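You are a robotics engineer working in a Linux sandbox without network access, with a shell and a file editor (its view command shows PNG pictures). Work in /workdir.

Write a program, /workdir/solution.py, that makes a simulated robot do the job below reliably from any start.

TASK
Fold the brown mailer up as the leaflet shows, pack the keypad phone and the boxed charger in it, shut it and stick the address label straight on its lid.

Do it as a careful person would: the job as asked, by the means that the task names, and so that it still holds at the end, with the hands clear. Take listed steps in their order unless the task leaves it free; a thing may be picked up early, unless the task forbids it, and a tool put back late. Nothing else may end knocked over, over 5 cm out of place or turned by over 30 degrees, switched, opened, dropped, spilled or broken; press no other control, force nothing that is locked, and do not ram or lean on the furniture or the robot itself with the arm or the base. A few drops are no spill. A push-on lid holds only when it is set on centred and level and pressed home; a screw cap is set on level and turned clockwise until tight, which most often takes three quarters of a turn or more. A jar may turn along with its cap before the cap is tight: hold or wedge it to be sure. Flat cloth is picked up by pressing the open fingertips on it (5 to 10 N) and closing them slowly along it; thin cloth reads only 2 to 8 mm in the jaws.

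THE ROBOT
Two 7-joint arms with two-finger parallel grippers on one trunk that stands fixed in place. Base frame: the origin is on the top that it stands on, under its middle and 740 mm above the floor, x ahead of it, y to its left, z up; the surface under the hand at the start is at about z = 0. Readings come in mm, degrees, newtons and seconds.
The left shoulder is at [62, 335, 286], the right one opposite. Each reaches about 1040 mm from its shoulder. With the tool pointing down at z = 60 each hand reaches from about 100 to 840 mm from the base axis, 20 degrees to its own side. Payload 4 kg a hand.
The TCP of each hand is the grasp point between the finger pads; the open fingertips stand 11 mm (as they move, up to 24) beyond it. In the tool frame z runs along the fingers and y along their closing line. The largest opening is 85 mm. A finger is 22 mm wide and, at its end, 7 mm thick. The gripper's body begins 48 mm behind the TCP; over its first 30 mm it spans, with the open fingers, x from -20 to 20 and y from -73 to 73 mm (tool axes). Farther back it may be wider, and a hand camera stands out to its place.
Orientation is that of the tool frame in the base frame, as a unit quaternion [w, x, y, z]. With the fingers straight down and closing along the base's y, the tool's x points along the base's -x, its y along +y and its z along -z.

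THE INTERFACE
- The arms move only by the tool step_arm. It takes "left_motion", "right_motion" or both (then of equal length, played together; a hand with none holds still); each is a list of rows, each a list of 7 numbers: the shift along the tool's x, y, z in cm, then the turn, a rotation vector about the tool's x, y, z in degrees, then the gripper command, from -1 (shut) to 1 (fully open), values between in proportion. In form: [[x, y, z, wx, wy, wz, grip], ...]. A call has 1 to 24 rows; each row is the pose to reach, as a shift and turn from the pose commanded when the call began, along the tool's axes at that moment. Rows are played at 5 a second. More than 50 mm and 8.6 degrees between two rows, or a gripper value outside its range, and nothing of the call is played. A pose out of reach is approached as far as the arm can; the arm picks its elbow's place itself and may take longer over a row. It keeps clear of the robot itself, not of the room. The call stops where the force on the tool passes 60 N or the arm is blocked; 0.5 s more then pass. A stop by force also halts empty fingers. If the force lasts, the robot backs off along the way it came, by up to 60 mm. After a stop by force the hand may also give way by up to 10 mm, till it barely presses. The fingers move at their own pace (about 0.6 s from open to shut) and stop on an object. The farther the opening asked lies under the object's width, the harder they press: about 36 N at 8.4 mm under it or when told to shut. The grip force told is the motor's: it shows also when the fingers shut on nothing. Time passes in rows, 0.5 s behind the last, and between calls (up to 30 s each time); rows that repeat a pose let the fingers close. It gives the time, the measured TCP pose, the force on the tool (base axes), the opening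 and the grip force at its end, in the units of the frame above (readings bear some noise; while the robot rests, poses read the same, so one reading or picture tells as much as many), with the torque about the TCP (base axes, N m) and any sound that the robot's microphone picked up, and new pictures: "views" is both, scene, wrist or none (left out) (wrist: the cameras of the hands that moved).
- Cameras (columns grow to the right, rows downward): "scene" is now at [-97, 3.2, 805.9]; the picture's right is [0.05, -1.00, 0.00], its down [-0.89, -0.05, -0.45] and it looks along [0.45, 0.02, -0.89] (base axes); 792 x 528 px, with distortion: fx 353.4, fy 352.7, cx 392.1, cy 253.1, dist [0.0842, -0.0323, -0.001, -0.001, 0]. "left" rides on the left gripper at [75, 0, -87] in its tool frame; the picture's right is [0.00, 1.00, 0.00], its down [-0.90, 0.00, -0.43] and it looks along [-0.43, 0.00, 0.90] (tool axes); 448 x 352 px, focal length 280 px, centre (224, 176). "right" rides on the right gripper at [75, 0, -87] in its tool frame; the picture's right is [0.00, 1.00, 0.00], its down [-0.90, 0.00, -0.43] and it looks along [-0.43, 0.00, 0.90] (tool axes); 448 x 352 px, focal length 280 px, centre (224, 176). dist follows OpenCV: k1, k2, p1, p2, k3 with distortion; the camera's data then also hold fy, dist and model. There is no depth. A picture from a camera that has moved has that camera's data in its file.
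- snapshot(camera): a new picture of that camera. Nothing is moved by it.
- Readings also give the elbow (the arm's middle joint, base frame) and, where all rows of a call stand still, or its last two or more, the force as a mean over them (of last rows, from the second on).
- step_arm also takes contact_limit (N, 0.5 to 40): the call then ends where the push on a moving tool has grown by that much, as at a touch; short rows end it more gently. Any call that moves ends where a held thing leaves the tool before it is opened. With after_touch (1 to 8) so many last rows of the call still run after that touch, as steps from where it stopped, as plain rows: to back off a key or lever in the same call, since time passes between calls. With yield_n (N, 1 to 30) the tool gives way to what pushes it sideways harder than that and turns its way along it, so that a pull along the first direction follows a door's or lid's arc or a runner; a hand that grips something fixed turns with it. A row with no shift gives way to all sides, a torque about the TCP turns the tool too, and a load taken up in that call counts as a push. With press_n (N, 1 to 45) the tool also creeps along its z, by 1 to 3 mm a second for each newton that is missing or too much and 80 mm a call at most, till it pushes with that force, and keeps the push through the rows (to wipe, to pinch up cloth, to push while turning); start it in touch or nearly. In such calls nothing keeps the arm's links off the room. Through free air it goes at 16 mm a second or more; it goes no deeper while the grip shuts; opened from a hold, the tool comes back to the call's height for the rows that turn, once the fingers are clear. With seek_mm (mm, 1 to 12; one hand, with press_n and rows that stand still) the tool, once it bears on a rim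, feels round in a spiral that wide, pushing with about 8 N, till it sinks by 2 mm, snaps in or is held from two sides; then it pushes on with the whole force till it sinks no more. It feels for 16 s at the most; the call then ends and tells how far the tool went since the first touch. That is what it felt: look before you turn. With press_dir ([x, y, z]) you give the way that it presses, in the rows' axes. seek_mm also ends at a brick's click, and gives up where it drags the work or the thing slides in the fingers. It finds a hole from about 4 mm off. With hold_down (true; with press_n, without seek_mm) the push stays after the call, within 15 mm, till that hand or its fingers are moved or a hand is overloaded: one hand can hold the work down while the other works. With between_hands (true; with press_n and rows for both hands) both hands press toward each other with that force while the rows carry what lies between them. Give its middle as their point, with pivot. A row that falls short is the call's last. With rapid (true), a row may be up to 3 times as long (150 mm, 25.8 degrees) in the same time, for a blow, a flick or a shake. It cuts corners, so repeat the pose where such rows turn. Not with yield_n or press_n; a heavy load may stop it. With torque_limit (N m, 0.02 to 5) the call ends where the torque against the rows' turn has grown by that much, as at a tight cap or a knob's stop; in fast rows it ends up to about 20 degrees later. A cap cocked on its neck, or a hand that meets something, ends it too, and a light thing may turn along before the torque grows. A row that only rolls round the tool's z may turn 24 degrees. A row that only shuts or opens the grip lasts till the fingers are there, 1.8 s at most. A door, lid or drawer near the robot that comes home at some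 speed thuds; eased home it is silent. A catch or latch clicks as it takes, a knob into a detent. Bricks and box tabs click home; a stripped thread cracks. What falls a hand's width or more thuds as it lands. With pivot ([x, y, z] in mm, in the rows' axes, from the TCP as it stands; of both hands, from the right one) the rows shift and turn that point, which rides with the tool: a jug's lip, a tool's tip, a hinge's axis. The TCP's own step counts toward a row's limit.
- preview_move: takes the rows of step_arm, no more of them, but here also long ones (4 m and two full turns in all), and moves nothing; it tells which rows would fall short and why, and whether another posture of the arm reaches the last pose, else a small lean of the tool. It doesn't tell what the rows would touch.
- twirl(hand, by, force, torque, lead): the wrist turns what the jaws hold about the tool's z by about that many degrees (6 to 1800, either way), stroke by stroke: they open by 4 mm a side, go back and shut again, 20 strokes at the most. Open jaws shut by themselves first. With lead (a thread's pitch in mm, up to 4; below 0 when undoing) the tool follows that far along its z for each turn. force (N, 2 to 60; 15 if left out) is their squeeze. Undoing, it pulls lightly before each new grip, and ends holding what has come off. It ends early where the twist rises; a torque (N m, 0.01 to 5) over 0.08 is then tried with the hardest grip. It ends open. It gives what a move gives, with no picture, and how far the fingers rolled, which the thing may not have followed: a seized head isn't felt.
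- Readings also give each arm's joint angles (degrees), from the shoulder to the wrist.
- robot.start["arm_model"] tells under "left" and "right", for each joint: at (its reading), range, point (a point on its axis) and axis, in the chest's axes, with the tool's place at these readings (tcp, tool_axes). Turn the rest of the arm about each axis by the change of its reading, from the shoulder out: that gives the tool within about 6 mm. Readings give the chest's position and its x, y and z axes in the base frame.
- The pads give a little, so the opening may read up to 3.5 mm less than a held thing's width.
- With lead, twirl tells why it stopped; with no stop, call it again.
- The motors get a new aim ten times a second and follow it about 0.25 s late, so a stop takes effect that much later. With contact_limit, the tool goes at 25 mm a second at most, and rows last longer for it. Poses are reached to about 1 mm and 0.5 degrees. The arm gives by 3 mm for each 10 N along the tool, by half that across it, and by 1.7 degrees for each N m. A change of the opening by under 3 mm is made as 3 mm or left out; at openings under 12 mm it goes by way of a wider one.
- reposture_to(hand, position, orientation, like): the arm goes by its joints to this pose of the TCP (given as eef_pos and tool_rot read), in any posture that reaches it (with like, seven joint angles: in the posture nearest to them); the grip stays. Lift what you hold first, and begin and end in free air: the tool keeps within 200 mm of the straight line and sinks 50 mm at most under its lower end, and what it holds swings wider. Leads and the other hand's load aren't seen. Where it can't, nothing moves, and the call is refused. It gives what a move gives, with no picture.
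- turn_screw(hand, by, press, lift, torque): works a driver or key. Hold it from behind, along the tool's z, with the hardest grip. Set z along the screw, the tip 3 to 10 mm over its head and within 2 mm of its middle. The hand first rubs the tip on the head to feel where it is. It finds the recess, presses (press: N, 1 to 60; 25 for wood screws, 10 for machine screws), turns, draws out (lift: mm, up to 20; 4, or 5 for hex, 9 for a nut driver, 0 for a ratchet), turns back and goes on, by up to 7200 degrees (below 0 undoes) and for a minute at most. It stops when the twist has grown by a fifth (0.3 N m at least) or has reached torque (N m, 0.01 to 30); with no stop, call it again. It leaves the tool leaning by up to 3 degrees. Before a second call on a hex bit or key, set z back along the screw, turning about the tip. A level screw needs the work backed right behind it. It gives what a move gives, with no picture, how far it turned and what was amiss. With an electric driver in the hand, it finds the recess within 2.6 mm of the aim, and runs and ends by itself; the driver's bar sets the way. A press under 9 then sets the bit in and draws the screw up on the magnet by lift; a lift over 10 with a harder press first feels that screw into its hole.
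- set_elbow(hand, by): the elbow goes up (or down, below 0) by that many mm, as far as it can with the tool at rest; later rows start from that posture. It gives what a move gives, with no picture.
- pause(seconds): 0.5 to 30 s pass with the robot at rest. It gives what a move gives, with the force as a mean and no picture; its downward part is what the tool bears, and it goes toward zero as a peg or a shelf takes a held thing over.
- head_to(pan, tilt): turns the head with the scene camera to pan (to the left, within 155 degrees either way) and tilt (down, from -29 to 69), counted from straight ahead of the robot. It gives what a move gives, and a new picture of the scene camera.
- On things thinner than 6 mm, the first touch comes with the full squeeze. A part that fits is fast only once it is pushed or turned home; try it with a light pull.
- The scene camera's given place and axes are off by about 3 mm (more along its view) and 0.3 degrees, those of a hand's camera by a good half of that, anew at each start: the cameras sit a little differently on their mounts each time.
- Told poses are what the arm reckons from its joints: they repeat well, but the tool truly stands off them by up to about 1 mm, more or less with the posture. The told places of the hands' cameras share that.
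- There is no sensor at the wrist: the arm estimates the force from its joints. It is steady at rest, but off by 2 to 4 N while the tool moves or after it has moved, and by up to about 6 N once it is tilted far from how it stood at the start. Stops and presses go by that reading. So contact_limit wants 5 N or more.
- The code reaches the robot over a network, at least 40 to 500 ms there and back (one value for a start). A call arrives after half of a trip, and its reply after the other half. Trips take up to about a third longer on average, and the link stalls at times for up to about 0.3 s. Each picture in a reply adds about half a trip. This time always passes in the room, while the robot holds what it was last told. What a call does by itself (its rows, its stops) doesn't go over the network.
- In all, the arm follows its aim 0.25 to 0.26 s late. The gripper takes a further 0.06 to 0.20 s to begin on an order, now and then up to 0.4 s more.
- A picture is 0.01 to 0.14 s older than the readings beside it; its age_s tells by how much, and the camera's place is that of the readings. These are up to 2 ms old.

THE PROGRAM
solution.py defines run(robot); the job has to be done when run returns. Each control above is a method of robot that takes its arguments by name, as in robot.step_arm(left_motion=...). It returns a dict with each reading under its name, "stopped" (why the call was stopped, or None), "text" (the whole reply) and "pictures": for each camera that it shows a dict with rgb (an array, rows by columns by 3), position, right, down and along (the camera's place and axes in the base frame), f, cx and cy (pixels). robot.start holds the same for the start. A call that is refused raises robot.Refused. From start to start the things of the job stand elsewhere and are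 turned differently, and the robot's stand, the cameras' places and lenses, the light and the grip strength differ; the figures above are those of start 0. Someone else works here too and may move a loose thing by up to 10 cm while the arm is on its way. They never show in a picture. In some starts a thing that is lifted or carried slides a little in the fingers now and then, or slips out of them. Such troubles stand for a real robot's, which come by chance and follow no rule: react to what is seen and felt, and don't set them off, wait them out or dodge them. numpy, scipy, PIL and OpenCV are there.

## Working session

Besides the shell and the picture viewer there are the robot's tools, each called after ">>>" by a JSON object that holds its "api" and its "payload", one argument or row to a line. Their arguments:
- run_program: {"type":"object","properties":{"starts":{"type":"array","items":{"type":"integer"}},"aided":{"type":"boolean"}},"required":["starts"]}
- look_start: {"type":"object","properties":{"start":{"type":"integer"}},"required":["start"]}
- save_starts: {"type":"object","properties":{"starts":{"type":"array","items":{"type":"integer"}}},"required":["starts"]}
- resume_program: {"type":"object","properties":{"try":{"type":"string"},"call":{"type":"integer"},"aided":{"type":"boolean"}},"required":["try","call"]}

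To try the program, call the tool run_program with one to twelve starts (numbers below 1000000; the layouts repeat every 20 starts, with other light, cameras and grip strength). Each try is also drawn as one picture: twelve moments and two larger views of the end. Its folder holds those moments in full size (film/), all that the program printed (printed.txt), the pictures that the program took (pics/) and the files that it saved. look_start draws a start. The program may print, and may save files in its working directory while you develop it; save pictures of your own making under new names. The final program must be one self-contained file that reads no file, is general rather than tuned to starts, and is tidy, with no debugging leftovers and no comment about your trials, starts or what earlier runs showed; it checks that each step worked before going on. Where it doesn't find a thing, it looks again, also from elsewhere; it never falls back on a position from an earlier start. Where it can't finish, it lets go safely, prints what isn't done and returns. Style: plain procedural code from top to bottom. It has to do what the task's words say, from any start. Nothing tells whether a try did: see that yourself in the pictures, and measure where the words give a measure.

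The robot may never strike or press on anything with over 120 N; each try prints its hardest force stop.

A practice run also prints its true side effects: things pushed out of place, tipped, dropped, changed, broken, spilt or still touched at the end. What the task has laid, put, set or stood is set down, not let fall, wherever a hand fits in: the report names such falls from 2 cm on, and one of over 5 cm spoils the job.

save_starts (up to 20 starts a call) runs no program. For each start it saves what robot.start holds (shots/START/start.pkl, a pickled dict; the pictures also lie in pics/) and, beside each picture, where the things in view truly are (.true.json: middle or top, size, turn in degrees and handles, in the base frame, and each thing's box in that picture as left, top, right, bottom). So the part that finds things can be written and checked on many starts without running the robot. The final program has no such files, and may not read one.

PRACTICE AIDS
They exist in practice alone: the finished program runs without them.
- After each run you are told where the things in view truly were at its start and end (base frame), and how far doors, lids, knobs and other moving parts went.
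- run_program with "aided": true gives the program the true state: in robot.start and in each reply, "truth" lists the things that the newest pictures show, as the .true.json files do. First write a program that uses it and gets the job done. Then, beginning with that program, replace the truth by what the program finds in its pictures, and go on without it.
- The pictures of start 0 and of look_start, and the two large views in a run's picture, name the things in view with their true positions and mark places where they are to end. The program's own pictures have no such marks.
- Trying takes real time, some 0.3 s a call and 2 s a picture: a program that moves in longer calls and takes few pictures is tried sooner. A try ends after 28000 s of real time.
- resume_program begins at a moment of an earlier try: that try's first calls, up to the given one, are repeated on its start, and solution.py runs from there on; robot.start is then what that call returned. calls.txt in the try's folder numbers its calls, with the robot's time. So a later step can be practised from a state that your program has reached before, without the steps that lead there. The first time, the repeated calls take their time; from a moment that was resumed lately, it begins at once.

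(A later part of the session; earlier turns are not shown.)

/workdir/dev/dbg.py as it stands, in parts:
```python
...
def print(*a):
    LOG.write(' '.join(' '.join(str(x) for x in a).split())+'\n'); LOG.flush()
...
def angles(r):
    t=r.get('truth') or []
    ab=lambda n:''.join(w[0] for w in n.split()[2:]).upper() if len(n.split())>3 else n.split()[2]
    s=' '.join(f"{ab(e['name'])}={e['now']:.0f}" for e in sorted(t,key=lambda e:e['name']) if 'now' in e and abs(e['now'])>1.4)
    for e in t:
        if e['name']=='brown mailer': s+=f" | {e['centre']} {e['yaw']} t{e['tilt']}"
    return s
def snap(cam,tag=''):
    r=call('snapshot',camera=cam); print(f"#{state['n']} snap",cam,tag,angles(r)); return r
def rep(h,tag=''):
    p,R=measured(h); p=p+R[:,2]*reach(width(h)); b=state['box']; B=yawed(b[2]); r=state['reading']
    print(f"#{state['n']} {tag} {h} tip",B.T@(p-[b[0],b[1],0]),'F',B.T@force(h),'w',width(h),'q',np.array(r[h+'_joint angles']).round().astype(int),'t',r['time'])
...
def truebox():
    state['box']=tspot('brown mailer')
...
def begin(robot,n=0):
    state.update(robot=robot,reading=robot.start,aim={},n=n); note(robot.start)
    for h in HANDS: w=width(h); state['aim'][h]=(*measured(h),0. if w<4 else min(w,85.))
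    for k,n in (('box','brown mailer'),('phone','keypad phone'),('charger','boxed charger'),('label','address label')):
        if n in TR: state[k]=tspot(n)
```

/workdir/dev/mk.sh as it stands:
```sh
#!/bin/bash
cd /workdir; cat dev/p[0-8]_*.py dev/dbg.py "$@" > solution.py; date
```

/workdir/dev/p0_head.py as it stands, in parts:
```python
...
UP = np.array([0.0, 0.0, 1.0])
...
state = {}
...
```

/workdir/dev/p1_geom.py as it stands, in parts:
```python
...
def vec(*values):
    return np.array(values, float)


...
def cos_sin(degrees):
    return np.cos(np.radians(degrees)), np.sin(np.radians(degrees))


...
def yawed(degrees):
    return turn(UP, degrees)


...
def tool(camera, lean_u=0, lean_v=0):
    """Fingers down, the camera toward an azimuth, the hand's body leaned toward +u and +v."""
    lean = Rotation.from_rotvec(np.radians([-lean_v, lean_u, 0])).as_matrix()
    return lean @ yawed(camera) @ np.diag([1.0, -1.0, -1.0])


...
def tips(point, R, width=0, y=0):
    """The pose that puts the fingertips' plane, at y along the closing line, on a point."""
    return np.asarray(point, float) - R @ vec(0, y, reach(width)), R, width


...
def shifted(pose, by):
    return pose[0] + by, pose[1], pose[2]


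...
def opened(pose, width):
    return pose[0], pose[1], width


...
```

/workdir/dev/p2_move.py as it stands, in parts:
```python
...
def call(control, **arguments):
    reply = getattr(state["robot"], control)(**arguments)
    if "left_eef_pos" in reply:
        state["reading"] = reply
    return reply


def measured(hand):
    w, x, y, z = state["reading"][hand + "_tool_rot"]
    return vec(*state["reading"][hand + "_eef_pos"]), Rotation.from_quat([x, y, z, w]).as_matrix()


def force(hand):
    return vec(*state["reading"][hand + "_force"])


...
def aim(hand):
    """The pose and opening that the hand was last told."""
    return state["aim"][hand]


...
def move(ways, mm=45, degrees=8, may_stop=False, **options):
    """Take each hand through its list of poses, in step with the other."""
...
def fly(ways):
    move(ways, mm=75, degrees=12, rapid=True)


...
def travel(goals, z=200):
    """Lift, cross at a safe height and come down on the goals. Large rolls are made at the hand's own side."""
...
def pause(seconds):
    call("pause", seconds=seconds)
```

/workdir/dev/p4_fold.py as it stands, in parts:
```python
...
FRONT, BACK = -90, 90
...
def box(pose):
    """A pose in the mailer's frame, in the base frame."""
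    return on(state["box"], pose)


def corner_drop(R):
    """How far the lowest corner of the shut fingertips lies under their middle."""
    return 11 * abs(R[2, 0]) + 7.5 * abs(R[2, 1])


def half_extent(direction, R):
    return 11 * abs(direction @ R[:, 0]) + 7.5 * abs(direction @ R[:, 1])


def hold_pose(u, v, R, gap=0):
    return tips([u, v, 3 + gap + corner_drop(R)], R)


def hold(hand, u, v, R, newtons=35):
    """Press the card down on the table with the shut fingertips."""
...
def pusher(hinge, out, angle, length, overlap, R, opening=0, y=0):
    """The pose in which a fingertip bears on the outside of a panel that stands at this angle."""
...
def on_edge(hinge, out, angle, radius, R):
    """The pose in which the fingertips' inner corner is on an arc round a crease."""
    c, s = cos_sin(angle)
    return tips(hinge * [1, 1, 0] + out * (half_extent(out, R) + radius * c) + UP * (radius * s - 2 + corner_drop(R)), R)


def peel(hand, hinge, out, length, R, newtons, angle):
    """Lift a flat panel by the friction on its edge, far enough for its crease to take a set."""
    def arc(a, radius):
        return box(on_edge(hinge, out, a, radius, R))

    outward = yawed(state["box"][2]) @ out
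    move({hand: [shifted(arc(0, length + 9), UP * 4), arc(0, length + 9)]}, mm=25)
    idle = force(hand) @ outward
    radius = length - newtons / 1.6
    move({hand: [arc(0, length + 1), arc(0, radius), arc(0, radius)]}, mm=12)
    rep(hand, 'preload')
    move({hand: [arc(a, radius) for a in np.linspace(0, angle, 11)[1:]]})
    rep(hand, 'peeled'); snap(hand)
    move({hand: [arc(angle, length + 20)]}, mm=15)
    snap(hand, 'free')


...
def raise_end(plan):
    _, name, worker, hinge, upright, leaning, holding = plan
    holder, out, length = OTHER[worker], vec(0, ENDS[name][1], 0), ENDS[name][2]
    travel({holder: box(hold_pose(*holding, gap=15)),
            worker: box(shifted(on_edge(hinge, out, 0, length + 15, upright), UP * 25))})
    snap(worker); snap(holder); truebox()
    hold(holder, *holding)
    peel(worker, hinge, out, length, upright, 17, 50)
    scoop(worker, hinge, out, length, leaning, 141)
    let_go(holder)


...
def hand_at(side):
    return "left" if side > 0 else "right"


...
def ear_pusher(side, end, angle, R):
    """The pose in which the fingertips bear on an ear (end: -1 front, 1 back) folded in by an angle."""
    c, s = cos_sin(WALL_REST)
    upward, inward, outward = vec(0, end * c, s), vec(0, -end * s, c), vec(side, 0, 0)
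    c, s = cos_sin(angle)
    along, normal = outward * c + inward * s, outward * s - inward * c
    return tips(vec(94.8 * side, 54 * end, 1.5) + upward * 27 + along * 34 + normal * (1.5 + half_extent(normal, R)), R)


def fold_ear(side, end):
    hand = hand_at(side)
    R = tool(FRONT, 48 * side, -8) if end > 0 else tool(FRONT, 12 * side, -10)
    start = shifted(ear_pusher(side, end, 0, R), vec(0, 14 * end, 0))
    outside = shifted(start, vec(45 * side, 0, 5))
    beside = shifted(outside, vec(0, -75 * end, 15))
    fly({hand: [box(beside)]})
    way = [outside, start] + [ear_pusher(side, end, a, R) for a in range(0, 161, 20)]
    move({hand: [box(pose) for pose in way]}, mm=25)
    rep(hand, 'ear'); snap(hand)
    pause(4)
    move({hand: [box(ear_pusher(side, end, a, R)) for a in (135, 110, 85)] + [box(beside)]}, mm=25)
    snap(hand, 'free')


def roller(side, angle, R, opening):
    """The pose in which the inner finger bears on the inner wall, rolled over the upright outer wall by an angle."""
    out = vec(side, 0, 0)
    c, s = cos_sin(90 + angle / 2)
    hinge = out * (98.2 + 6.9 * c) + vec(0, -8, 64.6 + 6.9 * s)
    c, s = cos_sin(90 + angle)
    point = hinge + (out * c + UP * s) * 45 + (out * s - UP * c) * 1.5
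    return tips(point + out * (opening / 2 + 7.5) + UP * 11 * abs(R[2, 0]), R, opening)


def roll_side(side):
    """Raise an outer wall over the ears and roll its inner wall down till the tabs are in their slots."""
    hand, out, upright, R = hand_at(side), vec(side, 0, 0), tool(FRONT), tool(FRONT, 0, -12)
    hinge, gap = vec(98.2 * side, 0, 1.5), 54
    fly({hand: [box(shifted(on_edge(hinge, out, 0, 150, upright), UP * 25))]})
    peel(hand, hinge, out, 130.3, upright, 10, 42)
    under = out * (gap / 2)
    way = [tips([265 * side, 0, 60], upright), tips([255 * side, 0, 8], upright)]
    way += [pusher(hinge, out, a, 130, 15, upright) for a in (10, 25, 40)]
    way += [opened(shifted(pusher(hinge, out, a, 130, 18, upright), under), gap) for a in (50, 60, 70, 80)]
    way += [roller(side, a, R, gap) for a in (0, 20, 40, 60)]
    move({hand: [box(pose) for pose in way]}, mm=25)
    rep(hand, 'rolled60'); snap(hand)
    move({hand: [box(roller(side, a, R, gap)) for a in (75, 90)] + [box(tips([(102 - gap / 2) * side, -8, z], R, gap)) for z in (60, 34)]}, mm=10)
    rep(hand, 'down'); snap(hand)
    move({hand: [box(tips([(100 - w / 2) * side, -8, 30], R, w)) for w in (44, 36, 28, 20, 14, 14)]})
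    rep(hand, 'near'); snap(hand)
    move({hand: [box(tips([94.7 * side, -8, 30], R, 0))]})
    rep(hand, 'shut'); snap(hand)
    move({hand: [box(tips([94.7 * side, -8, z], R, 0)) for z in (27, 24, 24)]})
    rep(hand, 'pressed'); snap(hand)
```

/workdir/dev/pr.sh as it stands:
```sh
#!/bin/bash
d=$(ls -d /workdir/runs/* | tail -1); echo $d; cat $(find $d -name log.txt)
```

View /workdir/start0/pics/000_scene.png

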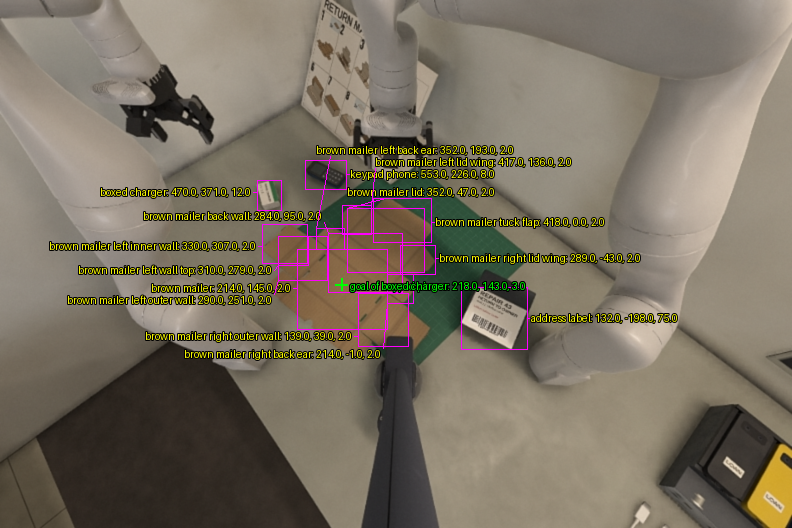

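```bash
cd /workdir && cat dev/mont.py; python3 dev/mont.py 018_start19 '1[3-6]*_right.png' 4 0.8
```

```text
import cv2, numpy as np, glob, sys
# usage: mont.py run pattern cols scale [start:stop:step]
run,pat,cols,sc=sys.argv[1],sys.argv[2],int(sys.argv[3]),float(sys.argv[4])
d=sorted(glob.glob('/workdir/runs/*'))[-1] if run=='last' else glob.glob(f'/workdir/runs/{run}*')[0]
f=sorted(glob.glob(f'{d}/{pat}'))
if len(sys.argv)>5 and sys.argv[5]!='-':
    a=sys.argv[5]
    f=[f[int(i)] for i in a.split(',')] if ':' not in a else f[slice(*[int(x) if x else None for x in a.split(':')])]
crop=[int(x) for x in sys.argv[6].split(',')] if len(sys.argv)>6 else None
ims=[]
for x in f:
    im=cv2.imread(x)
    if crop: im=im[crop[1]:crop[3],crop[0]:crop[2]]
    im=cv2.convertScaleAbs(im,alpha=min(2.2,200/max(1,np.percentile(im,95))))
    im=cv2.resize(im,None,fx=sc,fy=sc,interpolation=cv2.INTER_CUBIC if sc>1 else cv2.INTER_AREA)
    if ims and im.shape!=ims[0].shape: im=cv2.resize(im,ims[0].shape[1::-1])
    cv2.putText(im,x.split('/')[-1][:-4],(4,14),0,0.5,(0,255,255),1); ims.append(im)
while len(ims)%cols: ims.append(ims[0]*0)
cv2.imwrite('/workdir/tmp/a.png',np.vstack([np.hstack(ims[i:i+cols]) for i in range(0,len(ims),cols)]))
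print(d,len(f))Traceback (most recent call last):
  File "/workdir/dev/mont.py", line 19, in <module>
    cv2.imwrite('/workdir/tmp/a.png',np.vstack([np.hstack(ims[i:i+cols]) for i in range(0,len(ims),cols)]))
                                     ~~~~~~~~~^^^^^^^^^^^^^^^^^^^^^^^^^^^^^^^^^^^^^^^^^^^^^^^^^^^^^^^^^^^^
    return _nx.concatenate(arrs, 0, dtype=dtype, casting=casting)
           ~~~~~~~~~~~~~~~^^^^^^^^^^^^^^^^^^^^^^^^^^^^^^^^^^^^^^^
ValueError: need at least one array to concatenate
```

View /workdir/tmp/a.png

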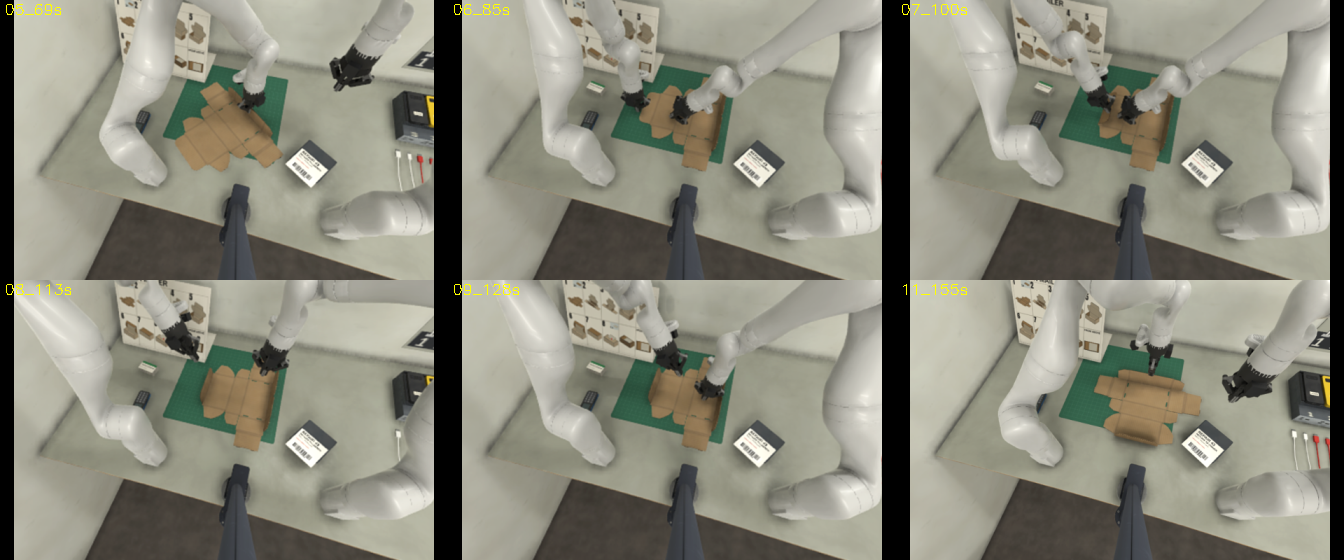

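View /workdir/runs/018_start19/film.png

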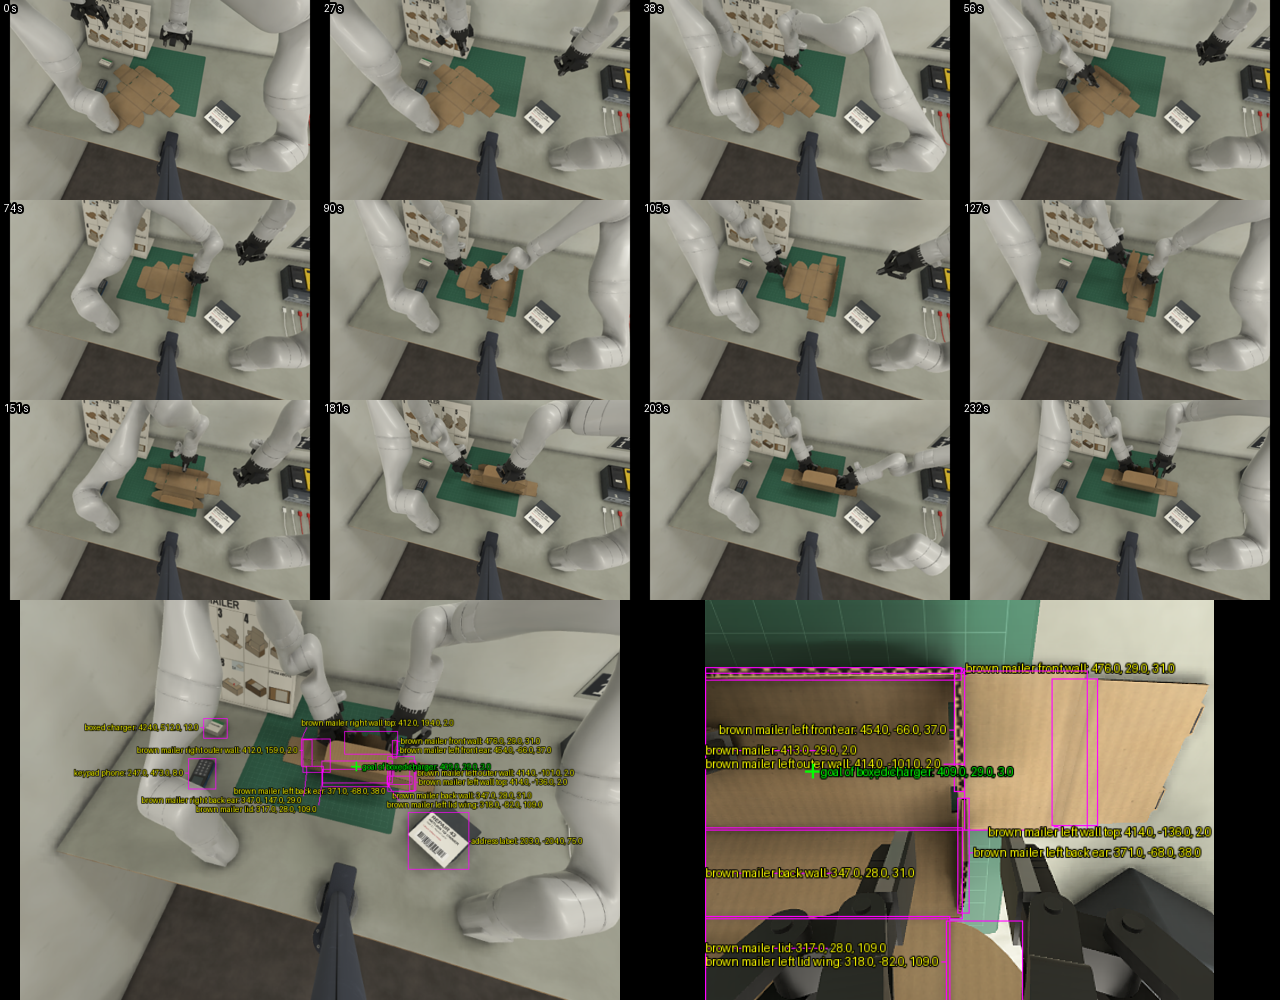

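```bash
cd /workdir && cat > dev/e8.py <<'EOF'
def trial(hand, side, R, squeeze, dz, angle, hinge_u=164.7, tag=''):
    out=vec(side,0,0); hinge=vec(hinge_u*side,0,1.5); length=228.5-hinge_u
    arc=lambda a,r: box(shifted(on_edge(hinge,out,a,r,R),UP*dz))
    outward=yawed(state['box'][2])@out
    move({hand:[shifted(arc(0,length+12),UP*6),arc(0,length+12),arc(0,length+1),arc(0,length-squeeze),arc(0,length-squeeze)]},mm=15)
    f0=force(hand)
    move({hand:[arc(a,length-squeeze) for a in np.linspace(0,angle,4)[1:]]})
    f1=force(hand); r=call('snapshot',camera=hand)
    print(tag,'sq',squeeze,'dz',dz,'F0',round(f0@outward,1),round(f0[2],1),'F1',round(f1@outward,1),round(f1[2],1),angles(r))
    move({hand:[arc(angle,length+15)]},mm=15)
def run(robot):
    begin(robot,104); state.update(mat=(440,124,0),box=(412,30,91),label=(203,-204,-124),phone=(247,473,1),charger=(424,512,-100))
    side=-1; holding=(-45*side,-15,tool(FRONT,-25*side,-10)); h=hand_at(side)
    travel({hand_at(-side):box(hold_pose(*holding,gap=15)),h:box(tips([245*side,0,40],tool(FRONT)))},z=230)
    hold(hand_at(-side),*holding); snap(h); truebox()
    for sq,dz in ((6,0),(8,0),(10,0),(12,0),(8,1.5),(10,1.5),(8,-2)):
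        trial(h,side,tool(FRONT),sq,dz,12,tag='y')
    travel({h:box(tips([245*side,0,40],tool(180)))},z=150)
    for sq,dz in ((3,0),(5,0),(7,0),(9,0),(7,1.5),(7,-2)):
        trial(h,side,tool(180),sq,dz,12,tag='x')
    travel({h:box(tips([180*side,0,60],tool(FRONT)))},z=150)
    fold_ear(side,-1); fold_ear(side,1); truebox(); print('CALL',state['n'])
    roll_side(side)
    move({h:[opened(aim(h),35)]}); move({h:[shifted(aim(h),UP*60)]}); snap(h,'free')
EOF
python3 - <<'EOF'
import re
s=open('/workdir/dev/p4_fold.py').read()
s=s.replace("    peel(hand, hinge, out, 130.3, upright, 10, 42)\n","    peel(hand, vec(164.7 * side, 0, 1.5), out, 63.8, upright, 16, 55)\n")
open('/workdir/dev/p4_fold.py','w').write(s)
EOF
dev/mk.sh dev/e8.py
```

```text
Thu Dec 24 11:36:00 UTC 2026
```

>>> {"api": "resume_program", "payload": {
  "try": "018_start19",
  "call": 104,
  "aided": true
}}

```text
start 19: the program ran to its end; ended at 300 s after 97 calls; force stops 0; side effects: post box is still touched; picture: runs/019_start19/film.png
truly, at the start (base frame, mm): brown mailer middle [315.0, 219.0, 2.0], turned 65.0 degrees; keypad phone middle [247.0, 473.0, 8.0], turned 1.0 degrees; brown mailer inside top [311.0, 220.0, 3.0], turned 65.0 degrees; boxed charger middle [424.0, 512.0, 12.0], turned -100.0 degrees; address label middle [203.0, -204.0, 75.0], turned -124.0 degrees; brown mailer front wall middle [392.0, 182.0, 2.0], turned to 0.0 degrees (shut 90.0, open 0.0); brown mailer left front ear middle [340.0, 75.0, 2.0], turned to -0.0 degrees (shut 90.0, open 0.0); brown mailer left outer wall middle [259.0, 101.0, 2.0], turned to -0.0 degrees (shut 90.0, open 0.0); leaflet middle [632.0, 484.0, 133.0], turned -91.0 degrees; brown mailer right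 front ear middle [442.0, 290.0, 2.0], turned to -0.0 degrees (shut 90.0, open 0.0); brown mailer right inner wall middle [400.0, 398.0, 2.0], turned to 0.0 degrees (shut 90.0, open 0.0); brown mailer left wall top middle [244.0, 70.0, 2.0], turned to 0.0 degrees (shut 90.0, open 0.0); brown mailer right wall top middle [385.0, 368.0, 2.0], turned to 0.0 degrees (shut 90.0, open 0.0); brown mailer left inner wall middle [229.0, 39.0, 2.0], turned to 0.0 degrees (shut 90.0, open 0.0); brown mailer right outer wall middle [371.0, 336.0, 2.0], turned to -0.0 degrees (shut 90.0, open 0.0); brown mailer right back ear middle [290.0, 362.0, 2.0], turned to 0.0 degrees (shut 90.0, open 0.0)
truly, at the end (base frame, mm): brown mailer middle [414.0, 28.0, 2.0], turned 89.0 degrees; keypad phone middle [247.0, 473.0, 8.0], turned 1.0 degrees; brown mailer inside top [410.0, 28.0, 3.0], turned 89.0 degrees; boxed charger middle [424.0, 512.0, 12.0], turned -100.0 degrees; address label middle [203.0, -204.0, 75.0], turned -124.0 degrees; brown mailer front wall middle [477.0, 28.0, 31.0], turned to 72.5 degrees (shut 90.0, open 0.0); brown mailer left front ear middle [453.0, -67.0, 37.0], turned to 89.4 degrees (shut 90.0, open 0.0); brown mailer right outer wall middle [415.0, 158.0, 2.0], turned to 0.1 degrees (shut 90.0, open 0.0); brown mailer left back ear middle [370.0, -68.0, 38.0], turned to 85.2 degrees (shut 90.0, open 0.0); brown mailer back wall middle [348.0, 29.0, 31.0], turned to 68.5 degrees (shut 90.0, open 0.0); brown mailer right back ear middle [350.0, 148.0, 29.0], turned to -0.9 degrees (shut 90.0, open 0.0); brown mailer left lid wing middle [317.0, -81.0, 110.0], turned to 0.6 degrees (shut 90.0, open 0.0); brown mailer left outer wall middle [412.0,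 -101.0, 4.0], turned to 5.0 degrees (shut 90.0, open 0.0); brown mailer right wall top middle [416.0, 193.0, 2.0], turned to -0.6 degrees (shut 90.0, open 0.0); brown mailer left wall top middle [412.0, -136.0, 7.0], turned to 0.0 degrees (shut 90.0, open 0.0); brown mailer left inner wall middle [411.0, -167.0, 21.0], turned to 20.5 degrees (shut 90.0, open 0.0)
truly, parts that move: brown mailer front wall turns from 90 (shut) to 0 (open) degrees: 0 at the start, 0 to 89.1 on the way, 72.5 at the end; brown mailer left front ear turns from 90 (shut) to 0 (open) degrees: -0 at the start, -1 to 155.6 on the way, 89.4 at the end; brown mailer left outer wall turns from 90 (shut) to 0 (open) degrees: -0 at the start, -0.1 to 5 on the way, 5 at the end; brown mailer right front ear turns from 90 (shut) to 0 (open) degrees: -0 at the start, -1 to -0 on the way, -0.8 at the end; brown mailer right inner wall turns from 90 (shut) to 0 (open) degrees: 0 at the start, 0 to 0.8 on the way, 0.6 at the end; brown mailer left wall top turns from 90 (shut) to 0 (open) degrees: 0 at the start, 0 to 6.2 on the way, 0 at the end; brown mailer right wall top turns from 90 (shut) to 0 (open) degrees: 0 at the start, -0.7 to 0 on the way, -0.6 at the end; brown mailer left inner wall turns from 90 (shut) to 0 (open) degrees: 0 at the start, 0 to 49.4 on the way, 20.5 at the end
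```

```bash
cd /workdir && dev/pr.sh
```

```text
/workdir/runs/019_start19
#108 hold left tip [ 44.5 -15.1 4.6] F [ 9.9 3.9 33.1] w 0.0 q [ 10 45 -7 109 -41 36 20] t 187.4
#109 snap right BW=79 FW=80 | [412.0, 30.0, 2.0] 91.0 t0
y sq 6 dz 0 F0 6.3 6.0 F1 7.0 -0.8 BW=79 FW=80 LIW=4 LWT=4 | [412.0, 30.0, 2.0] 91.0 t0
y sq 8 dz 0 F0 10.4 5.3 F1 9.4 0.1 BW=79 FW=80 LIW=5 LWT=5 | [412.0, 30.0, 2.0] 90.0 t0
y sq 10 dz 0 F0 13.8 5.9 F1 12.5 0.3 BW=79 FW=80 LIW=6 LWT=5 | [412.0, 30.0, 2.0] 90.0 t0
y sq 12 dz 0 F0 18.8 6.7 F1 17.5 0.9 BW=78 FW=80 LIW=5 LWT=4 | [413.0, 29.0, 2.0] 90.0 t0
y sq 8 dz 1.5 F0 10.8 0.0 F1 8.2 0.0 BW=78 FW=80 LIW=6 LWT=6 | [413.0, 29.0, 2.0] 90.0 t0
y sq 10 dz 1.5 F0 14.4 1.1 F1 14.2 1.9 BW=78 FW=80 LIW=6 LWT=5 | [413.0, 29.0, 2.0] 90.0 t0
y sq 8 dz -2 F0 10.6 10.8 F1 9.3 -0.5 BW=78 FW=80 LIW=5 LWT=4 | [413.0, 29.0, 2.0] 90.0 t0
#139 swing right t 220.9
x sq 3 dz 0 F0 10.3 6.8 F1 8.7 0.7 BW=78 FW=80 LIW=3 LOW=2 LWT=3 | [413.0, 29.0, 2.0] 90.0 t0
x sq 5 dz 0 F0 12.0 6.5 F1 11.9 0.7 BW=78 FW=80 LIW=6 LWT=5 | [413.0, 29.0, 2.0] 90.0 t0
x sq 7 dz 0 F0 15.2 7.0 F1 15.0 0.5 BW=78 FW=80 LIW=5 LWT=5 | [413.0, 29.0, 2.0] 90.0 t0
x sq 9 dz 0 F0 19.0 7.2 F1 17.2 0.8 BW=78 FW=80 LIW=5 LWT=4 | [413.0, 29.0, 2.0] 90.0 t0
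x sq 7 dz 1.5 F0 15.1 3.3 F1 13.9 1.1 BW=78 FW=80 LIW=6 LWT=6 | [413.0, 29.0, 2.0] 90.0 t0
x sq 7 dz -2 F0 16.1 9.9 F1 14.1 -0.8 BW=78 FW=80 LIW=4 LWT=4 | [413.0, 30.0, 2.0] 89.0 t0
#167 swing right t 252.7
#171 ear right tip [-67.7 -33.8 32.1] F [-0.2 1.2 -0.2] w 0.0 q [ 19 45 -12 94 -10 46 -20] t 259.2
#172 snap right BW=78 FW=73 LFE=156 | [413.0, 29.0, 2.0] 89.0 t0
#175 snap right free BW=78 FW=72 LFE=89 | [413.0, 29.0, 2.0] 89.0 t0
#177 ear right tip [-67.5 36. 31.9] F [ 0.2 -2.3 -0.3] w 0.0 q [-25 62 -46 121 -33 16 30] t 270.6
#178 snap right BW=70 FW=72 LBE=150 LFE=89 | [413.0, 29.0, 2.0] 89.0 t0
#181 snap right free BW=69 FW=72 LBE=85 LFE=89 | [413.0, 29.0, 2.0] 89.0 t0
CALL 181
#184 preload right tip [-234.5 -0.8 0.2] F [-16.6 -0.6 6. ] w 0.0 q [ 24 37 5 121 -5 23 -16] t 281.1
#185 peeled right tip [-208.3 -0. 46. ] F [-11.9 2.7 11.1] w 0.0 q [ 28 31 6 117 -5 32 -20] t 283.6
#186 snap right BW=69 FW=72 LBE=85 LFE=89 LIW=49 LWT=4 | [413.0, 29.0, 2.0] 89.0 t0
#188 snap right free BW=68 FW=72 LBE=85 LFE=89 LIW=19 LOW=4 | [413.0, 29.0, 2.0] 89.0 t0
#189 rolled60 right tip [-91.2 -7.9 96.7] F [-0.5 -0.2 0.2] w 53.9 q [ 34 38 3 91 -10 62 -27] t 289.3
#190 snap right BW=68 FW=72 LBE=85 LFE=89 LOW=5 | [414.0, 29.0, 2.0] 89.0 t0
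#191 down right tip [-74.7 -7.8 33.6] F [-0.6 0.2 -1. ] w 53.9 q [ 35 45 2 92 -10 54 -27] t 291.7
#192 snap right BW=68 FW=72 LBE=85 LFE=89 LOW=5 | [414.0, 29.0, 2.0] 89.0 t0
#193 near right tip [-93.6 -8.2 30.4] F [ 0.7 -0.4 -0.5] w 14.0 q [ 33 44 3 94 -10 53 -25] t 293.6
#194 snap right BW=68 FW=72 LBE=85 LFE=89 LIW=20 LOW=5 | [414.0, 29.0, 2.0] 89.0 t0
#195 shut right tip [-94.9 -7.3 29.3] F [0.6 0.9 0.8] w 2.8 q [ 33 44 3 94 -10 53 -25] t 294.9
#196 snap right BW=68 FW=72 LBE=85 LFE=90 LIW=20 LOW=5 | [414.0, 29.0, 2.0] 89.0 t0
#197 pressed right tip [-94.4 -7.2 28.9] F [-0.9 5.7 10.6] w 3.1 q [ 33 44 3 94 -10 52 -25] t 296.2
#198 snap right BW=68 FW=73 LBE=85 LFE=91 LIW=20 LOW=5 | [414.0, 28.0, 2.0] 89.0 t0
#201 snap right free BW=68 FW=72 LBE=85 LFE=89 LOW=5 | [414.0, 28.0, 2.0] 89.0 t0
```

```bash
cd /workdir && python3 - <<'EOF'
s=open('/workdir/dev/p4_fold.py').read()
s=s.replace("return 11 * abs(R[2, 0]) + 7.5 * abs(R[2, 1])","return half_extent(UP, R)")
s=s.replace("+ 7.5 * abs(direction @ R[:, 1])","+ 6 * abs(direction @ R[:, 1])")
s=s.replace("def peel(hand, hinge, out, length, R, newtons, angle):","def peel(hand, hinge, out, length, R, angle=50, squeeze=9):")
s=s.replace("    radius = length - newtons / 1.6\n","    radius = length - squeeze\n")
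s=s.replace("peel(worker, hinge, out, length, upright, 17, 50)","peel(worker, hinge, out, length, upright)")
i=s.index("def roller(")
s=s[:i]+'''def roller(side, rise, bend, R, opening=0):
    """The pose in which the inner finger bears on an inner wall, bent by an angle against the risen outer wall."""
    out = vec(side, 0, 0)
    hinge = vec(98.2 * side, -4, 1.5)
    for angle, length in ((rise, 63.1), (rise + bend / 2, 6.9)):
        hinge = hinge + (out * cos_sin(angle)[0] + UP * cos_sin(angle)[1]) * length
    return pusher(hinge, out, rise + bend, 60.3, 16, R, opening, y=opening / 2 * np.sign(R[:, 1] @ -out))


def roll_side(side):
    """Raise an outer wall over the ears and roll its inner wall down till the tabs are in their slots."""
    hand, out, upright, R = hand_at(side), vec(side, 0, 0), tool(FRONT), tool(FRONT, 0, -10)
    hinge, gap = vec(166 * side, 0, 1.5), 60
    fly({hand: [box(shifted(on_edge(hinge, out, 0, 80, upright), UP * 25))]})
    peel(hand, hinge, out, 62.5, upright)
    way = [tips([252 * side, 0, 50], upright), tips([250 * side, 0, 5], upright)]
    way += [roller(side, rise, bend, upright) for rise, bend in ((0, 15), (0, 35), (5, 50), (20, 55), (35, 55))]
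    move({hand: [box(pose) for pose in way]}, mm=25)
    rep(hand, 'rise35'); snap(hand)
    way = [roller(side, rise, 55, R, opening) for rise, opening in ((50, 0), (65, 20), (80, 40), (90, gap))]
    move({hand: [box(pose) for pose in way]}, mm=25)
    rep(hand, 'rise90'); snap(hand)
    move({hand: [box(roller(side, 90, bend, R, gap)) for bend in (70, 85)] + [box(tips([(108 - gap / 2) * side, -4, 58], R, gap))]}, mm=10)
    rep(hand, 'level'); snap(hand)
    move({hand: [box(tips([(102 - gap / 2) * side, -4, 30], R, gap))]}, mm=10)
    rep(hand, 'down'); snap(hand)
    move({hand: [box(tips([(100 - w / 2) * side, -4, 28], R, w)) for w in (52, 44, 36, 28, 20, 20)]})
    rep(hand, 'near'); snap(hand)
    move({hand: [box(tips([94.7 * side, -4, 28], R, 0))]})
    rep(hand, 'shut'); snap(hand)
    move({hand: [box(tips([94.7 * side, -4, z], R, 0)) for z in (25, 22, 22)]})
    rep(hand, 'pressed'); snap(hand)
'''
s=s.replace("upward * 27 + along * 34","upward * (11 + corner_drop(R)) + along * 34")
s=s.replace("R = tool(FRONT, 48 * side, -8) if end > 0 else tool(FRONT, 12 * side, -10)","R = tool(FRONT, 48 * side, -8) if end > 0 else tool(FRONT, 12 * side, 0)")
open('/workdir/dev/p4_fold.py','w').write(s)
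EOF
cat > dev/e9.py <<'EOF'
def run(robot):
    begin(robot,104); state.update(mat=(440,124,0),box=(412,30,91),label=(203,-204,-124),phone=(247,473,1),charger=(424,512,-100))
    side=-1; holding=(-45*side,-15,tool(FRONT,-25*side,-10)); h=hand_at(side)
    travel({hand_at(-side):box(hold_pose(*holding,gap=15)),h:box(tips([180*side,0,60],tool(FRONT)))},z=230)
    hold(hand_at(-side),*holding); snap(h); truebox()
    fold_ear(side,-1); fold_ear(side,1); truebox(); print('CALL',state['n'])
    R=tool(FRONT,10*side)
    fly({h:[box(tips([150*side,-100,70],R))]})
    move({h:[box(tips([u*side,v,50],R)) for u,v in ((70,-100),(70,-80),(70,-62),(70,-62))]},mm=15); rep(h,'nudge'); snap(h)
    move({h:[box(tips([u*side,v,50],R)) for u,v in ((70,-100),(150,-100))]},mm=15); snap(h)
    roll_side(side)
    move({h:[opened(aim(h),35)]}); move({h:[shifted(aim(h),UP*60)]}); snap(h,'free'); pause(3); snap(h,'free')
EOF
dev/mk.sh dev/e9.py
```

```text
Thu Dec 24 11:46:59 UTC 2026
```

>>> {"api": "resume_program", "payload": {
  "try": "018_start19",
  "call": 104,
  "aided": true
}}

```text
start 19: the program crashed; ended at 240 s after 45 calls; force stops 1, the hardest at 63 N; side effects: post box is still touched; post box left side is still touched; post box left roll is still touched; post box left inner is still touched; picture: runs/020_start19/film.png
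truly, at the start (base frame, mm): brown mailer middle [315.0, 219.0, 2.0], turned 65.0 degrees; keypad phone middle [247.0, 473.0, 8.0], turned 1.0 degrees; brown mailer inside top [311.0, 220.0, 3.0], turned 65.0 degrees; boxed charger middle [424.0, 512.0, 12.0], turned -100.0 degrees; address label middle [203.0, -204.0, 75.0], turned -124.0 degrees; brown mailer front wall middle [392.0, 182.0, 2.0], turned to 0.0 degrees (shut 90.0, open 0.0); brown mailer left front ear middle [340.0, 75.0, 2.0], turned to -0.0 degrees (shut 90.0, open 0.0); brown mailer left outer wall middle [259.0, 101.0, 2.0], turned to -0.0 degrees (shut 90.0, open 0.0); leaflet middle [632.0, 484.0, 133.0], turned -91.0 degrees; brown mailer right front ear middle [442.0, 290.0, 2.0], turned to -0.0 degrees (shut 90.0, open 0.0); brown mailer right inner wall middle [400.0, 398.0, 2.0], turned to 0.0 degrees (shut 90.0, open 0.0); brown mailer left wall top middle [244.0, 70.0, 2.0], turned to 0.0 degrees (shut 90.0, open 0.0); brown mailer right wall top middle [385.0, 368.0, 2.0], turned to 0.0 degrees (shut 90.0, open 0.0); brown mailer left inner wall middle [229.0, 39.0, 2.0], turned to 0.0 degrees (shut 90.0, open 0.0); brown mailer right outer wall middle [371.0, 336.0, 2.0], turned to -0.0 degrees (shut 90.0, open 0.0); brown mailer right back ear middle [290.0, 362.0, 2.0], turned to 0.0 degrees (shut 90.0, open 0.0)
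truly, at the end (base frame, mm): brown mailer middle [413.0, 13.0, 23.0], turned 90.0 degrees; keypad phone middle [247.0, 473.0, 8.0], turned 1.0 degrees; brown mailer inside top [409.0, 13.0, 25.0], turned 90.0 degrees; boxed charger middle [424.0, 512.0, 12.0], turned -100.0 degrees; address label middle [203.0, -204.0, 75.0], turned -124.0 degrees; brown mailer left inner wall middle [414.0, -59.0, 99.0], turned to 116.3 degrees (shut 90.0, open 0.0); brown mailer left outer wall middle [414.0, -86.0, 70.0], turned to 78.4 degrees (shut 90.0, open 0.0); brown mailer left wall top middle [414.0, -88.0, 105.0], turned to -6.8 degrees (shut 90.0, open 0.0); brown mailer left front ear middle [450.0, -76.0, 71.0], turned to 90.4 degrees (shut 90.0, open 0.0); brown mailer front wall middle [473.0, 18.0, 54.0], turned to 79.8 degrees (shut 90.0, open 0.0); brown mailer right front ear middle [473.0, 135.0, 35.0], turned to -0.9 degrees (shut 90.0, open 0.0); brown mailer right outer wall middle [413.0, 141.0, 5.0], turned to 2.5 degrees (shut 90.0, open 0.0); brown mailer back wall middle [349.0, 17.0, 53.0], turned to 71.0 degrees (shut 90.0, open 0.0); brown mailer right back ear middle [349.0, 134.0, 33.0], turned to -0.9 degrees (shut 90.0, open 0.0); brown mailer right wall top middle [413.0, 176.0, 2.0], turned to 4.6 degrees (shut 90.0, open 0.0); brown mailer left lid wing middle [323.0, -80.0, 149.0], turned to 0.6 degrees (shut 90.0, open 0.0)
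truly, parts that move: brown mailer front wall turns from 90 (shut) to 0 (open) degrees: 0 at the start, 0 to 92.5 on the way, 79.8 at the end; brown mailer left front ear turns from 90 (shut) to 0 (open) degrees: -0 at the start, -0.9 to 156.4 on the way, 90.4 at the end; brown mailer left outer wall turns from 90 (shut) to 0 (open) degrees: -0 at the start, -0.1 to 91.9 on the way, 78.4 at the end; brown mailer right front ear turns from 90 (shut) to 0 (open) degrees: -0 at the start, -0.9 to -0 on the way, -0.9 at the end; brown mailer right inner wall turns from 90 (shut) to 0 (open) degrees: 0 at the start, 0 to 0.7 on the way, 0.6 at the end; brown mailer left wall top turns from 90 (shut) to 0 (open) degrees: 0 at the start, -6.8 to 13 on the way, -6.8 at the end; brown mailer right wall top turns from 90 (shut) to 0 (open) degrees: 0 at the start, -0.7 to 4.6 on the way, 4.6 at the end; brown mailer left inner wall turns from 90 (shut) to 0 (open) degrees: 0 at the start, 0 to 120.7 on the way, 116.3 at the end
Traceback (most recent call last):
  File "solution.py", line 662, in run
    move({h:[opened(aim(h),35)]}); move({h:[shifted(aim(h),UP*60)]}); snap(h,'free'); pause(3); snap(h,'free')
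                                   ~~~~^^^^^^^^^^^^^^^^^^^^^^^^^^^^^
  File "solution.py", line 221, in move
    raise Trouble(reply["stopped"] or "a pose was out of reach")
<run_path>.Trouble: stopped in row 2 (left hand): the force on the tool passed its limit at 63 N (the readings are from after the stop); the commanded pose is now the measured one
```

```bash
cd /workdir && dev/pr.sh
```

```text
/workdir/runs/020_start19
#108 hold left tip [ 44.2 -15.4 4.4] F [ 9.8 3.2 33.4] w 0.0 q [ 10 45 -7 110 -42 35 21] t 186.3
#109 snap right BW=79 FW=80 | [412.0, 30.0, 2.0] 91.0 t0
#111 ear right tip [-68.7 -31.5 18.6] F [-1.8 1. 0.8] w 0.0 q [ 17 42 -20 106 6 28 -35] t 190.9
#112 snap right BW=79 FW=76 LFE=156 | [412.0, 30.0, 2.0] 91.0 t0
#115 snap right free BW=79 FW=75 LFE=91 | [413.0, 30.0, 2.0] 91.0 t0
#117 ear right tip [-67.6 34.3 22.9] F [-0.4 -2.2 0.4] w 0.0 q [-28 68 -53 121 -2 12 0] t 202.7
#118 snap right BW=72 FW=75 LBE=153 LFE=90 | [413.0, 29.0, 2.0] 91.0 t0
#121 snap right free BW=71 FW=75 LBE=89 LFE=90 | [413.0, 29.0, 2.0] 90.0 t0
CALL 121
#123 nudge right tip [-72.1 -64.5 50.6] F [ 0.4 -5.2 -0.9] w 0.0 q [ 14 42 -23 99 11 37 -40] t 214.1
#124 snap right BW=71 FW=92 LBE=89 LFE=90 | [413.0, 29.0, 2.0] 90.0 t0
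#126 snap right BW=71 FW=80 LFE=90 | [413.0, 29.0, 2.0] 90.0 t0
#129 preload right tip [-234. 0.1 0.1] F [-13.5 -1.6 6.4] w 0.0 q [ 11 38 -12 120 20 25 -40] t 220.6
#130 peeled right tip [-214.8 0.5 43.1] F [-14.1 1.1 11.4] w 0.0 q [ 11 33 -16 116 16 33 -39] t 223.2
#131 snap right BW=71 FW=80 LBE=89 LFE=90 LIW=41 LWT=5 | [413.0, 29.0, 2.0] 90.0 t0
#133 snap right free BW=71 FW=80 LBE=89 LFE=90 LIW=15 | [413.0, 29.0, 2.0] 90.0 t0
#134 rise35 right tip [-161. -3.7 89.1] F [-1.6 0.6 0.2] w 0.0 q [ 16 30 -18 110 13 43 -42] t 227.3
#135 snap right BW=71 FW=80 LBE=89 LFE=90 LIW=45 LOW=38 LWT=13 | [413.0, 29.0, 2.0] 90.0 t0
#136 rise90 right tip [-93.5 -4.3 102.5] F [0.4 0.1 1.6] w 60.9 q [ 18 38 -22 93 9 59 -42] t 229.7
#137 snap right BW=71 FW=80 LBE=92 LFE=93 LIW=42 LOW=91 LWT=11 | [413.0, 29.0, 2.0] 90.0 t0
#138 level right tip [-79. -4. 58.4] F [0.2 0.6 1.3] w 60.9 q [ 21 43 -21 93 10 54 -44] t 231.6
#139 snap right BW=71 FW=80 LBE=95 LFE=100 LIW=94 LOW=92 LWT=13 | [413.0, 29.0, 2.0] 90.0 t0
#140 down right tip [-73. -3.2 30.1] F [0.1 2.6 1. ] w 60.5 q [ 22 46 -20 94 10 50 -45] t 233.4
#141 snap right BW=71 FW=80 LBE=89 LFE=91 LIW=104 LOW=87 LWT=7 | [413.0, 29.0, 2.0] 90.0 t0
#142 near right tip [-84.3 -4.1 29.6] F [ 12.9 0. -10.9] w 58.8 q [ 20 46 -20 95 10 49 -43] t 235.2
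#143 snap right BW=71 FW=80 LBE=87 LFE=90 LIW=120 LOW=84 LWT=-6 | [414.0, 21.0, 2.0] 90.0 t0
#144 shut right tip [-86.7 -4.1 29.7] F [15.9 -1.2 -9.9] w 58.8 q [ 20 45 -20 96 10 49 -42] t 236.1
#145 snap right BW=71 FW=80 LBE=87 LFE=90 LIW=120 LOW=84 LWT=-6 | [414.0, 19.0, 2.0] 90.0 t0
#146 pressed right tip [-87.1 -4.4 29.4] F [14.1 1.6 0.2] w 58.8 q [ 20 45 -20 96 10 49 -42] t 237.3
#147 snap right BW=71 FW=80 LBE=87 LFE=90 LIW=120 LOW=84 LWT=-5 | [414.0, 19.0, 2.0] 90.0 t0
#149 step_arm ['stopped in row 2 (left hand): the force on the tool passed its limit at 63 N (the readings are from after the stop); the commanded pose is now the measured one']
```

```bash
cd /workdir && python3 - <<'EOF'
s=open('/workdir/dev/p4_fold.py').read()
s=s.replace("return pusher(hinge, out, rise + bend, 60.3, 16, R,","return pusher(hinge, out, rise + bend, 60.3, 22, R,")
i=s.index("def roll_side(")
s=s[:i]+'''def astride(side, inner, outer, z, R):
    """The pose with the pads at these distances from the mailer's middle, either side of a side wall."""
    return tips([(inner + outer) / 2 * side, -4, z], R, outer - inner)


def roll_side(side):
    """Raise an outer wall over the ears and roll its inner wall down till the tabs are in their slots."""
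    hand, out, upright, R = hand_at(side), vec(side, 0, 0), tool(FRONT), tool(FRONT, 0, -10)
    hinge, gap = vec(166 * side, 0, 1.5), 46
    fly({hand: [box(shifted(on_edge(hinge, out, 0, 80, upright), UP * 25))]})
    peel(hand, hinge, out, 62.5, upright)
    way = [tips([252 * side, 0, 50], upright), tips([250 * side, 0, 5], upright)]
    way += [roller(side, rise, bend, upright) for rise, bend in ((0, 15), (0, 35), (5, 50), (20, 55), (35, 55))]
    way += [roller(side, rise, 55, R, opening) for rise, opening in ((50, 0), (65, 20), (80, 40), (90, gap))]
    move({hand: [box(pose) for pose in way]}, mm=25)
    rep(hand, 'rise90'); snap(hand)
    move({hand: [box(roller(side, 90, bend, R, gap)) for bend in (70, 85)] + [box(astride(side, 64, 107, 60, R))]}, mm=10)
    rep(hand, 'level'); snap(hand)
    move({hand: [box(astride(side, *step, R)) for step in ((68, 103, 50), (74, 101, 42))]}, mm=6)
    rep(hand, 'down'); snap(hand)
    move({hand: [box(astride(side, 81, 100, 36, R))] * 2}, mm=6)
    rep(hand, 'near'); snap(hand)
    move({hand: [box(astride(side, 94.7, 94.7, 33, R))]})
    rep(hand, 'shut'); snap(hand)
    for z in (27, 21, 15):
        move({hand: [box(astride(side, 94.7, 94.7, z, R))]}, mm=3)
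        rep(hand, 'pressed'); snap(hand)
    move({hand: [box(astride(side, 94.7, 94.7, measured(hand)[0][2] - 24, R))]}, mm=3)
'''
open('/workdir/dev/p4_fold.py','w').write(s)
EOF
cat > dev/e9.py <<'EOF'
def run(robot):
    begin(robot,120); state.update(mat=(440,124,0),box=(413,29,90),label=(203,-204,-124),phone=(247,473,1),charger=(424,512,-100))
    side=-1; h=hand_at(side)
    roll_side(side)
    move({h:[opened(aim(h),30)]});  snap(h,'open'); move({h:[shifted(aim(h),UP*70)]},may_stop=True); snap(h,'free'); pause(3); snap(h,'free')
EOF
dev/mk.sh dev/e9.py; grep -n "" runs/020_start19/calls.txt | sed -n 118,124p
```

```text
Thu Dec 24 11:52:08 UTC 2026
118:118 202.8 s snapshot
119:119 207.4 s pause
120:120 209.1 s step_arm
121:121 209.2 s snapshot
122:122 211.3 s step_arm
123:123 214.1 s step_arm
124:124 214.2 s snapshot
```

>>> {"api": "resume_program", "payload": {
  "try": "020_start19",
  "call": 121,
  "aided": true
}}

```text
start 19: the program ran to its end; ended at 240 s after 30 calls; force stops 0; side effects: post box is still touched; picture: runs/021_start19/film.png
truly, at the start (base frame, mm): brown mailer middle [315.0, 219.0, 2.0], turned 65.0 degrees; keypad phone middle [247.0, 473.0, 8.0], turned 1.0 degrees; brown mailer inside top [311.0, 220.0, 3.0], turned 65.0 degrees; boxed charger middle [424.0, 512.0, 12.0], turned -100.0 degrees; address label middle [203.0, -204.0, 75.0], turned -124.0 degrees; brown mailer front wall middle [392.0, 182.0, 2.0], turned to 0.0 degrees (shut 90.0, open 0.0); brown mailer left front ear middle [340.0, 75.0, 2.0], turned to -0.0 degrees (shut 90.0, open 0.0); brown mailer left outer wall middle [259.0, 101.0, 2.0], turned to -0.0 degrees (shut 90.0, open 0.0); leaflet middle [632.0, 484.0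, 133.0], turned -91.0 degrees; brown mailer right front ear middle [442.0, 290.0, 2.0], turned to -0.0 degrees (shut 90.0, open 0.0); brown mailer right inner wall middle [400.0, 398.0, 2.0], turned to 0.0 degrees (shut 90.0, open 0.0); brown mailer left wall top middle [244.0, 70.0, 2.0], turned to 0.0 degrees (shut 90.0, open 0.0); brown mailer right wall top middle [385.0, 368.0, 2.0], turned to 0.0 degrees (shut 90.0, open 0.0); brown mailer left inner wall middle [229.0, 39.0, 2.0], turned to 0.0 degrees (shut 90.0, open 0.0); brown mailer right outer wall middle [371.0, 336.0, 2.0], turned to -0.0 degrees (shut 90.0, open 0.0); brown mailer right back ear middle [290.0, 362.0, 2.0], turned to 0.0 degrees (shut 90.0, open 0.0)
truly, at the end (base frame, mm): brown mailer middle [414.0, 29.0, 2.0], turned 90.0 degrees; keypad phone middle [247.0, 473.0, 8.0], turned 1.0 degrees; brown mailer inside top [410.0, 29.0, 3.0], turned 90.0 degrees; boxed charger middle [424.0, 512.0, 12.0], turned -100.0 degrees; address label middle [203.0, -204.0, 75.0], turned -124.0 degrees; brown mailer left inner wall middle [414.0, -90.0, 77.0], turned to 68.5 degrees (shut 90.0, open 0.0); brown mailer front wall middle [475.0, 29.0, 32.0], turned to 75.5 degrees (shut 90.0, open 0.0); brown mailer right front ear middle [475.0, 148.0, 31.0], turned to -0.9 degrees (shut 90.0, open 0.0); brown mailer right outer wall middle [413.0, 159.0, 2.0], turned to 0.1 degrees (shut 90.0, open 0.0); brown mailer left wall top middle [414.0, -112.0, 53.0], turned to 19.9 degrees (shut 90.0, open 0.0); brown mailer back wall middle [350.0, 28.0, 32.0], turned to 71.7 degrees (shut 90.0, open 0.0); brown mailer left lid wing middle [325.0, -82.0, 112.0], turned to 0.6 degrees (shut 90.0, open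 0.0); brown mailer left front ear middle [452.0, -66.0, 37.0], turned to 89.4 degrees (shut 90.0, open 0.0); brown mailer right back ear middle [349.0, 147.0, 30.0], turned to -0.9 degrees (shut 90.0, open 0.0); brown mailer left back ear middle [373.0, -68.0, 38.0], turned to 86.7 degrees (shut 90.0, open 0.0); brown mailer left outer wall middle [414.0, -90.0, 26.0], turned to 49.2 degrees (shut 90.0, open 0.0)
truly, parts that move: brown mailer front wall turns from 90 (shut) to 0 (open) degrees: 0 at the start, 0 to 79.8 on the way, 75.5 at the end; brown mailer left front ear turns from 90 (shut) to 0 (open) degrees: -0 at the start, -0 to 104.3 on the way, 89.4 at the end; brown mailer left outer wall turns from 90 (shut) to 0 (open) degrees: -0 at the start, -0.1 to 93.9 on the way, 49.2 at the end; brown mailer right front ear turns from 90 (shut) to 0 (open) degrees: -0 at the start, -0.9 to -0 on the way, -0.9 at the end; brown mailer right inner wall turns from 90 (shut) to 0 (open) degrees: 0 at the start, 0 to 0.7 on the way, 0.6 at the end; brown mailer left wall top turns from 90 (shut) to 0 (open) degrees: 0 at the start, -0.4 to 40.6 on the way, 19.9 at the end; brown mailer right wall top turns from 90 (shut) to 0 (open) degrees: 0 at the start, -0.7 to 0 on the way, -0.7 at the end; brown mailer left inner wall turns from 90 (shut) to 0 (open) degrees: 0 at the start, 0 to 125.1 on the way, 68.5 at the end
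```

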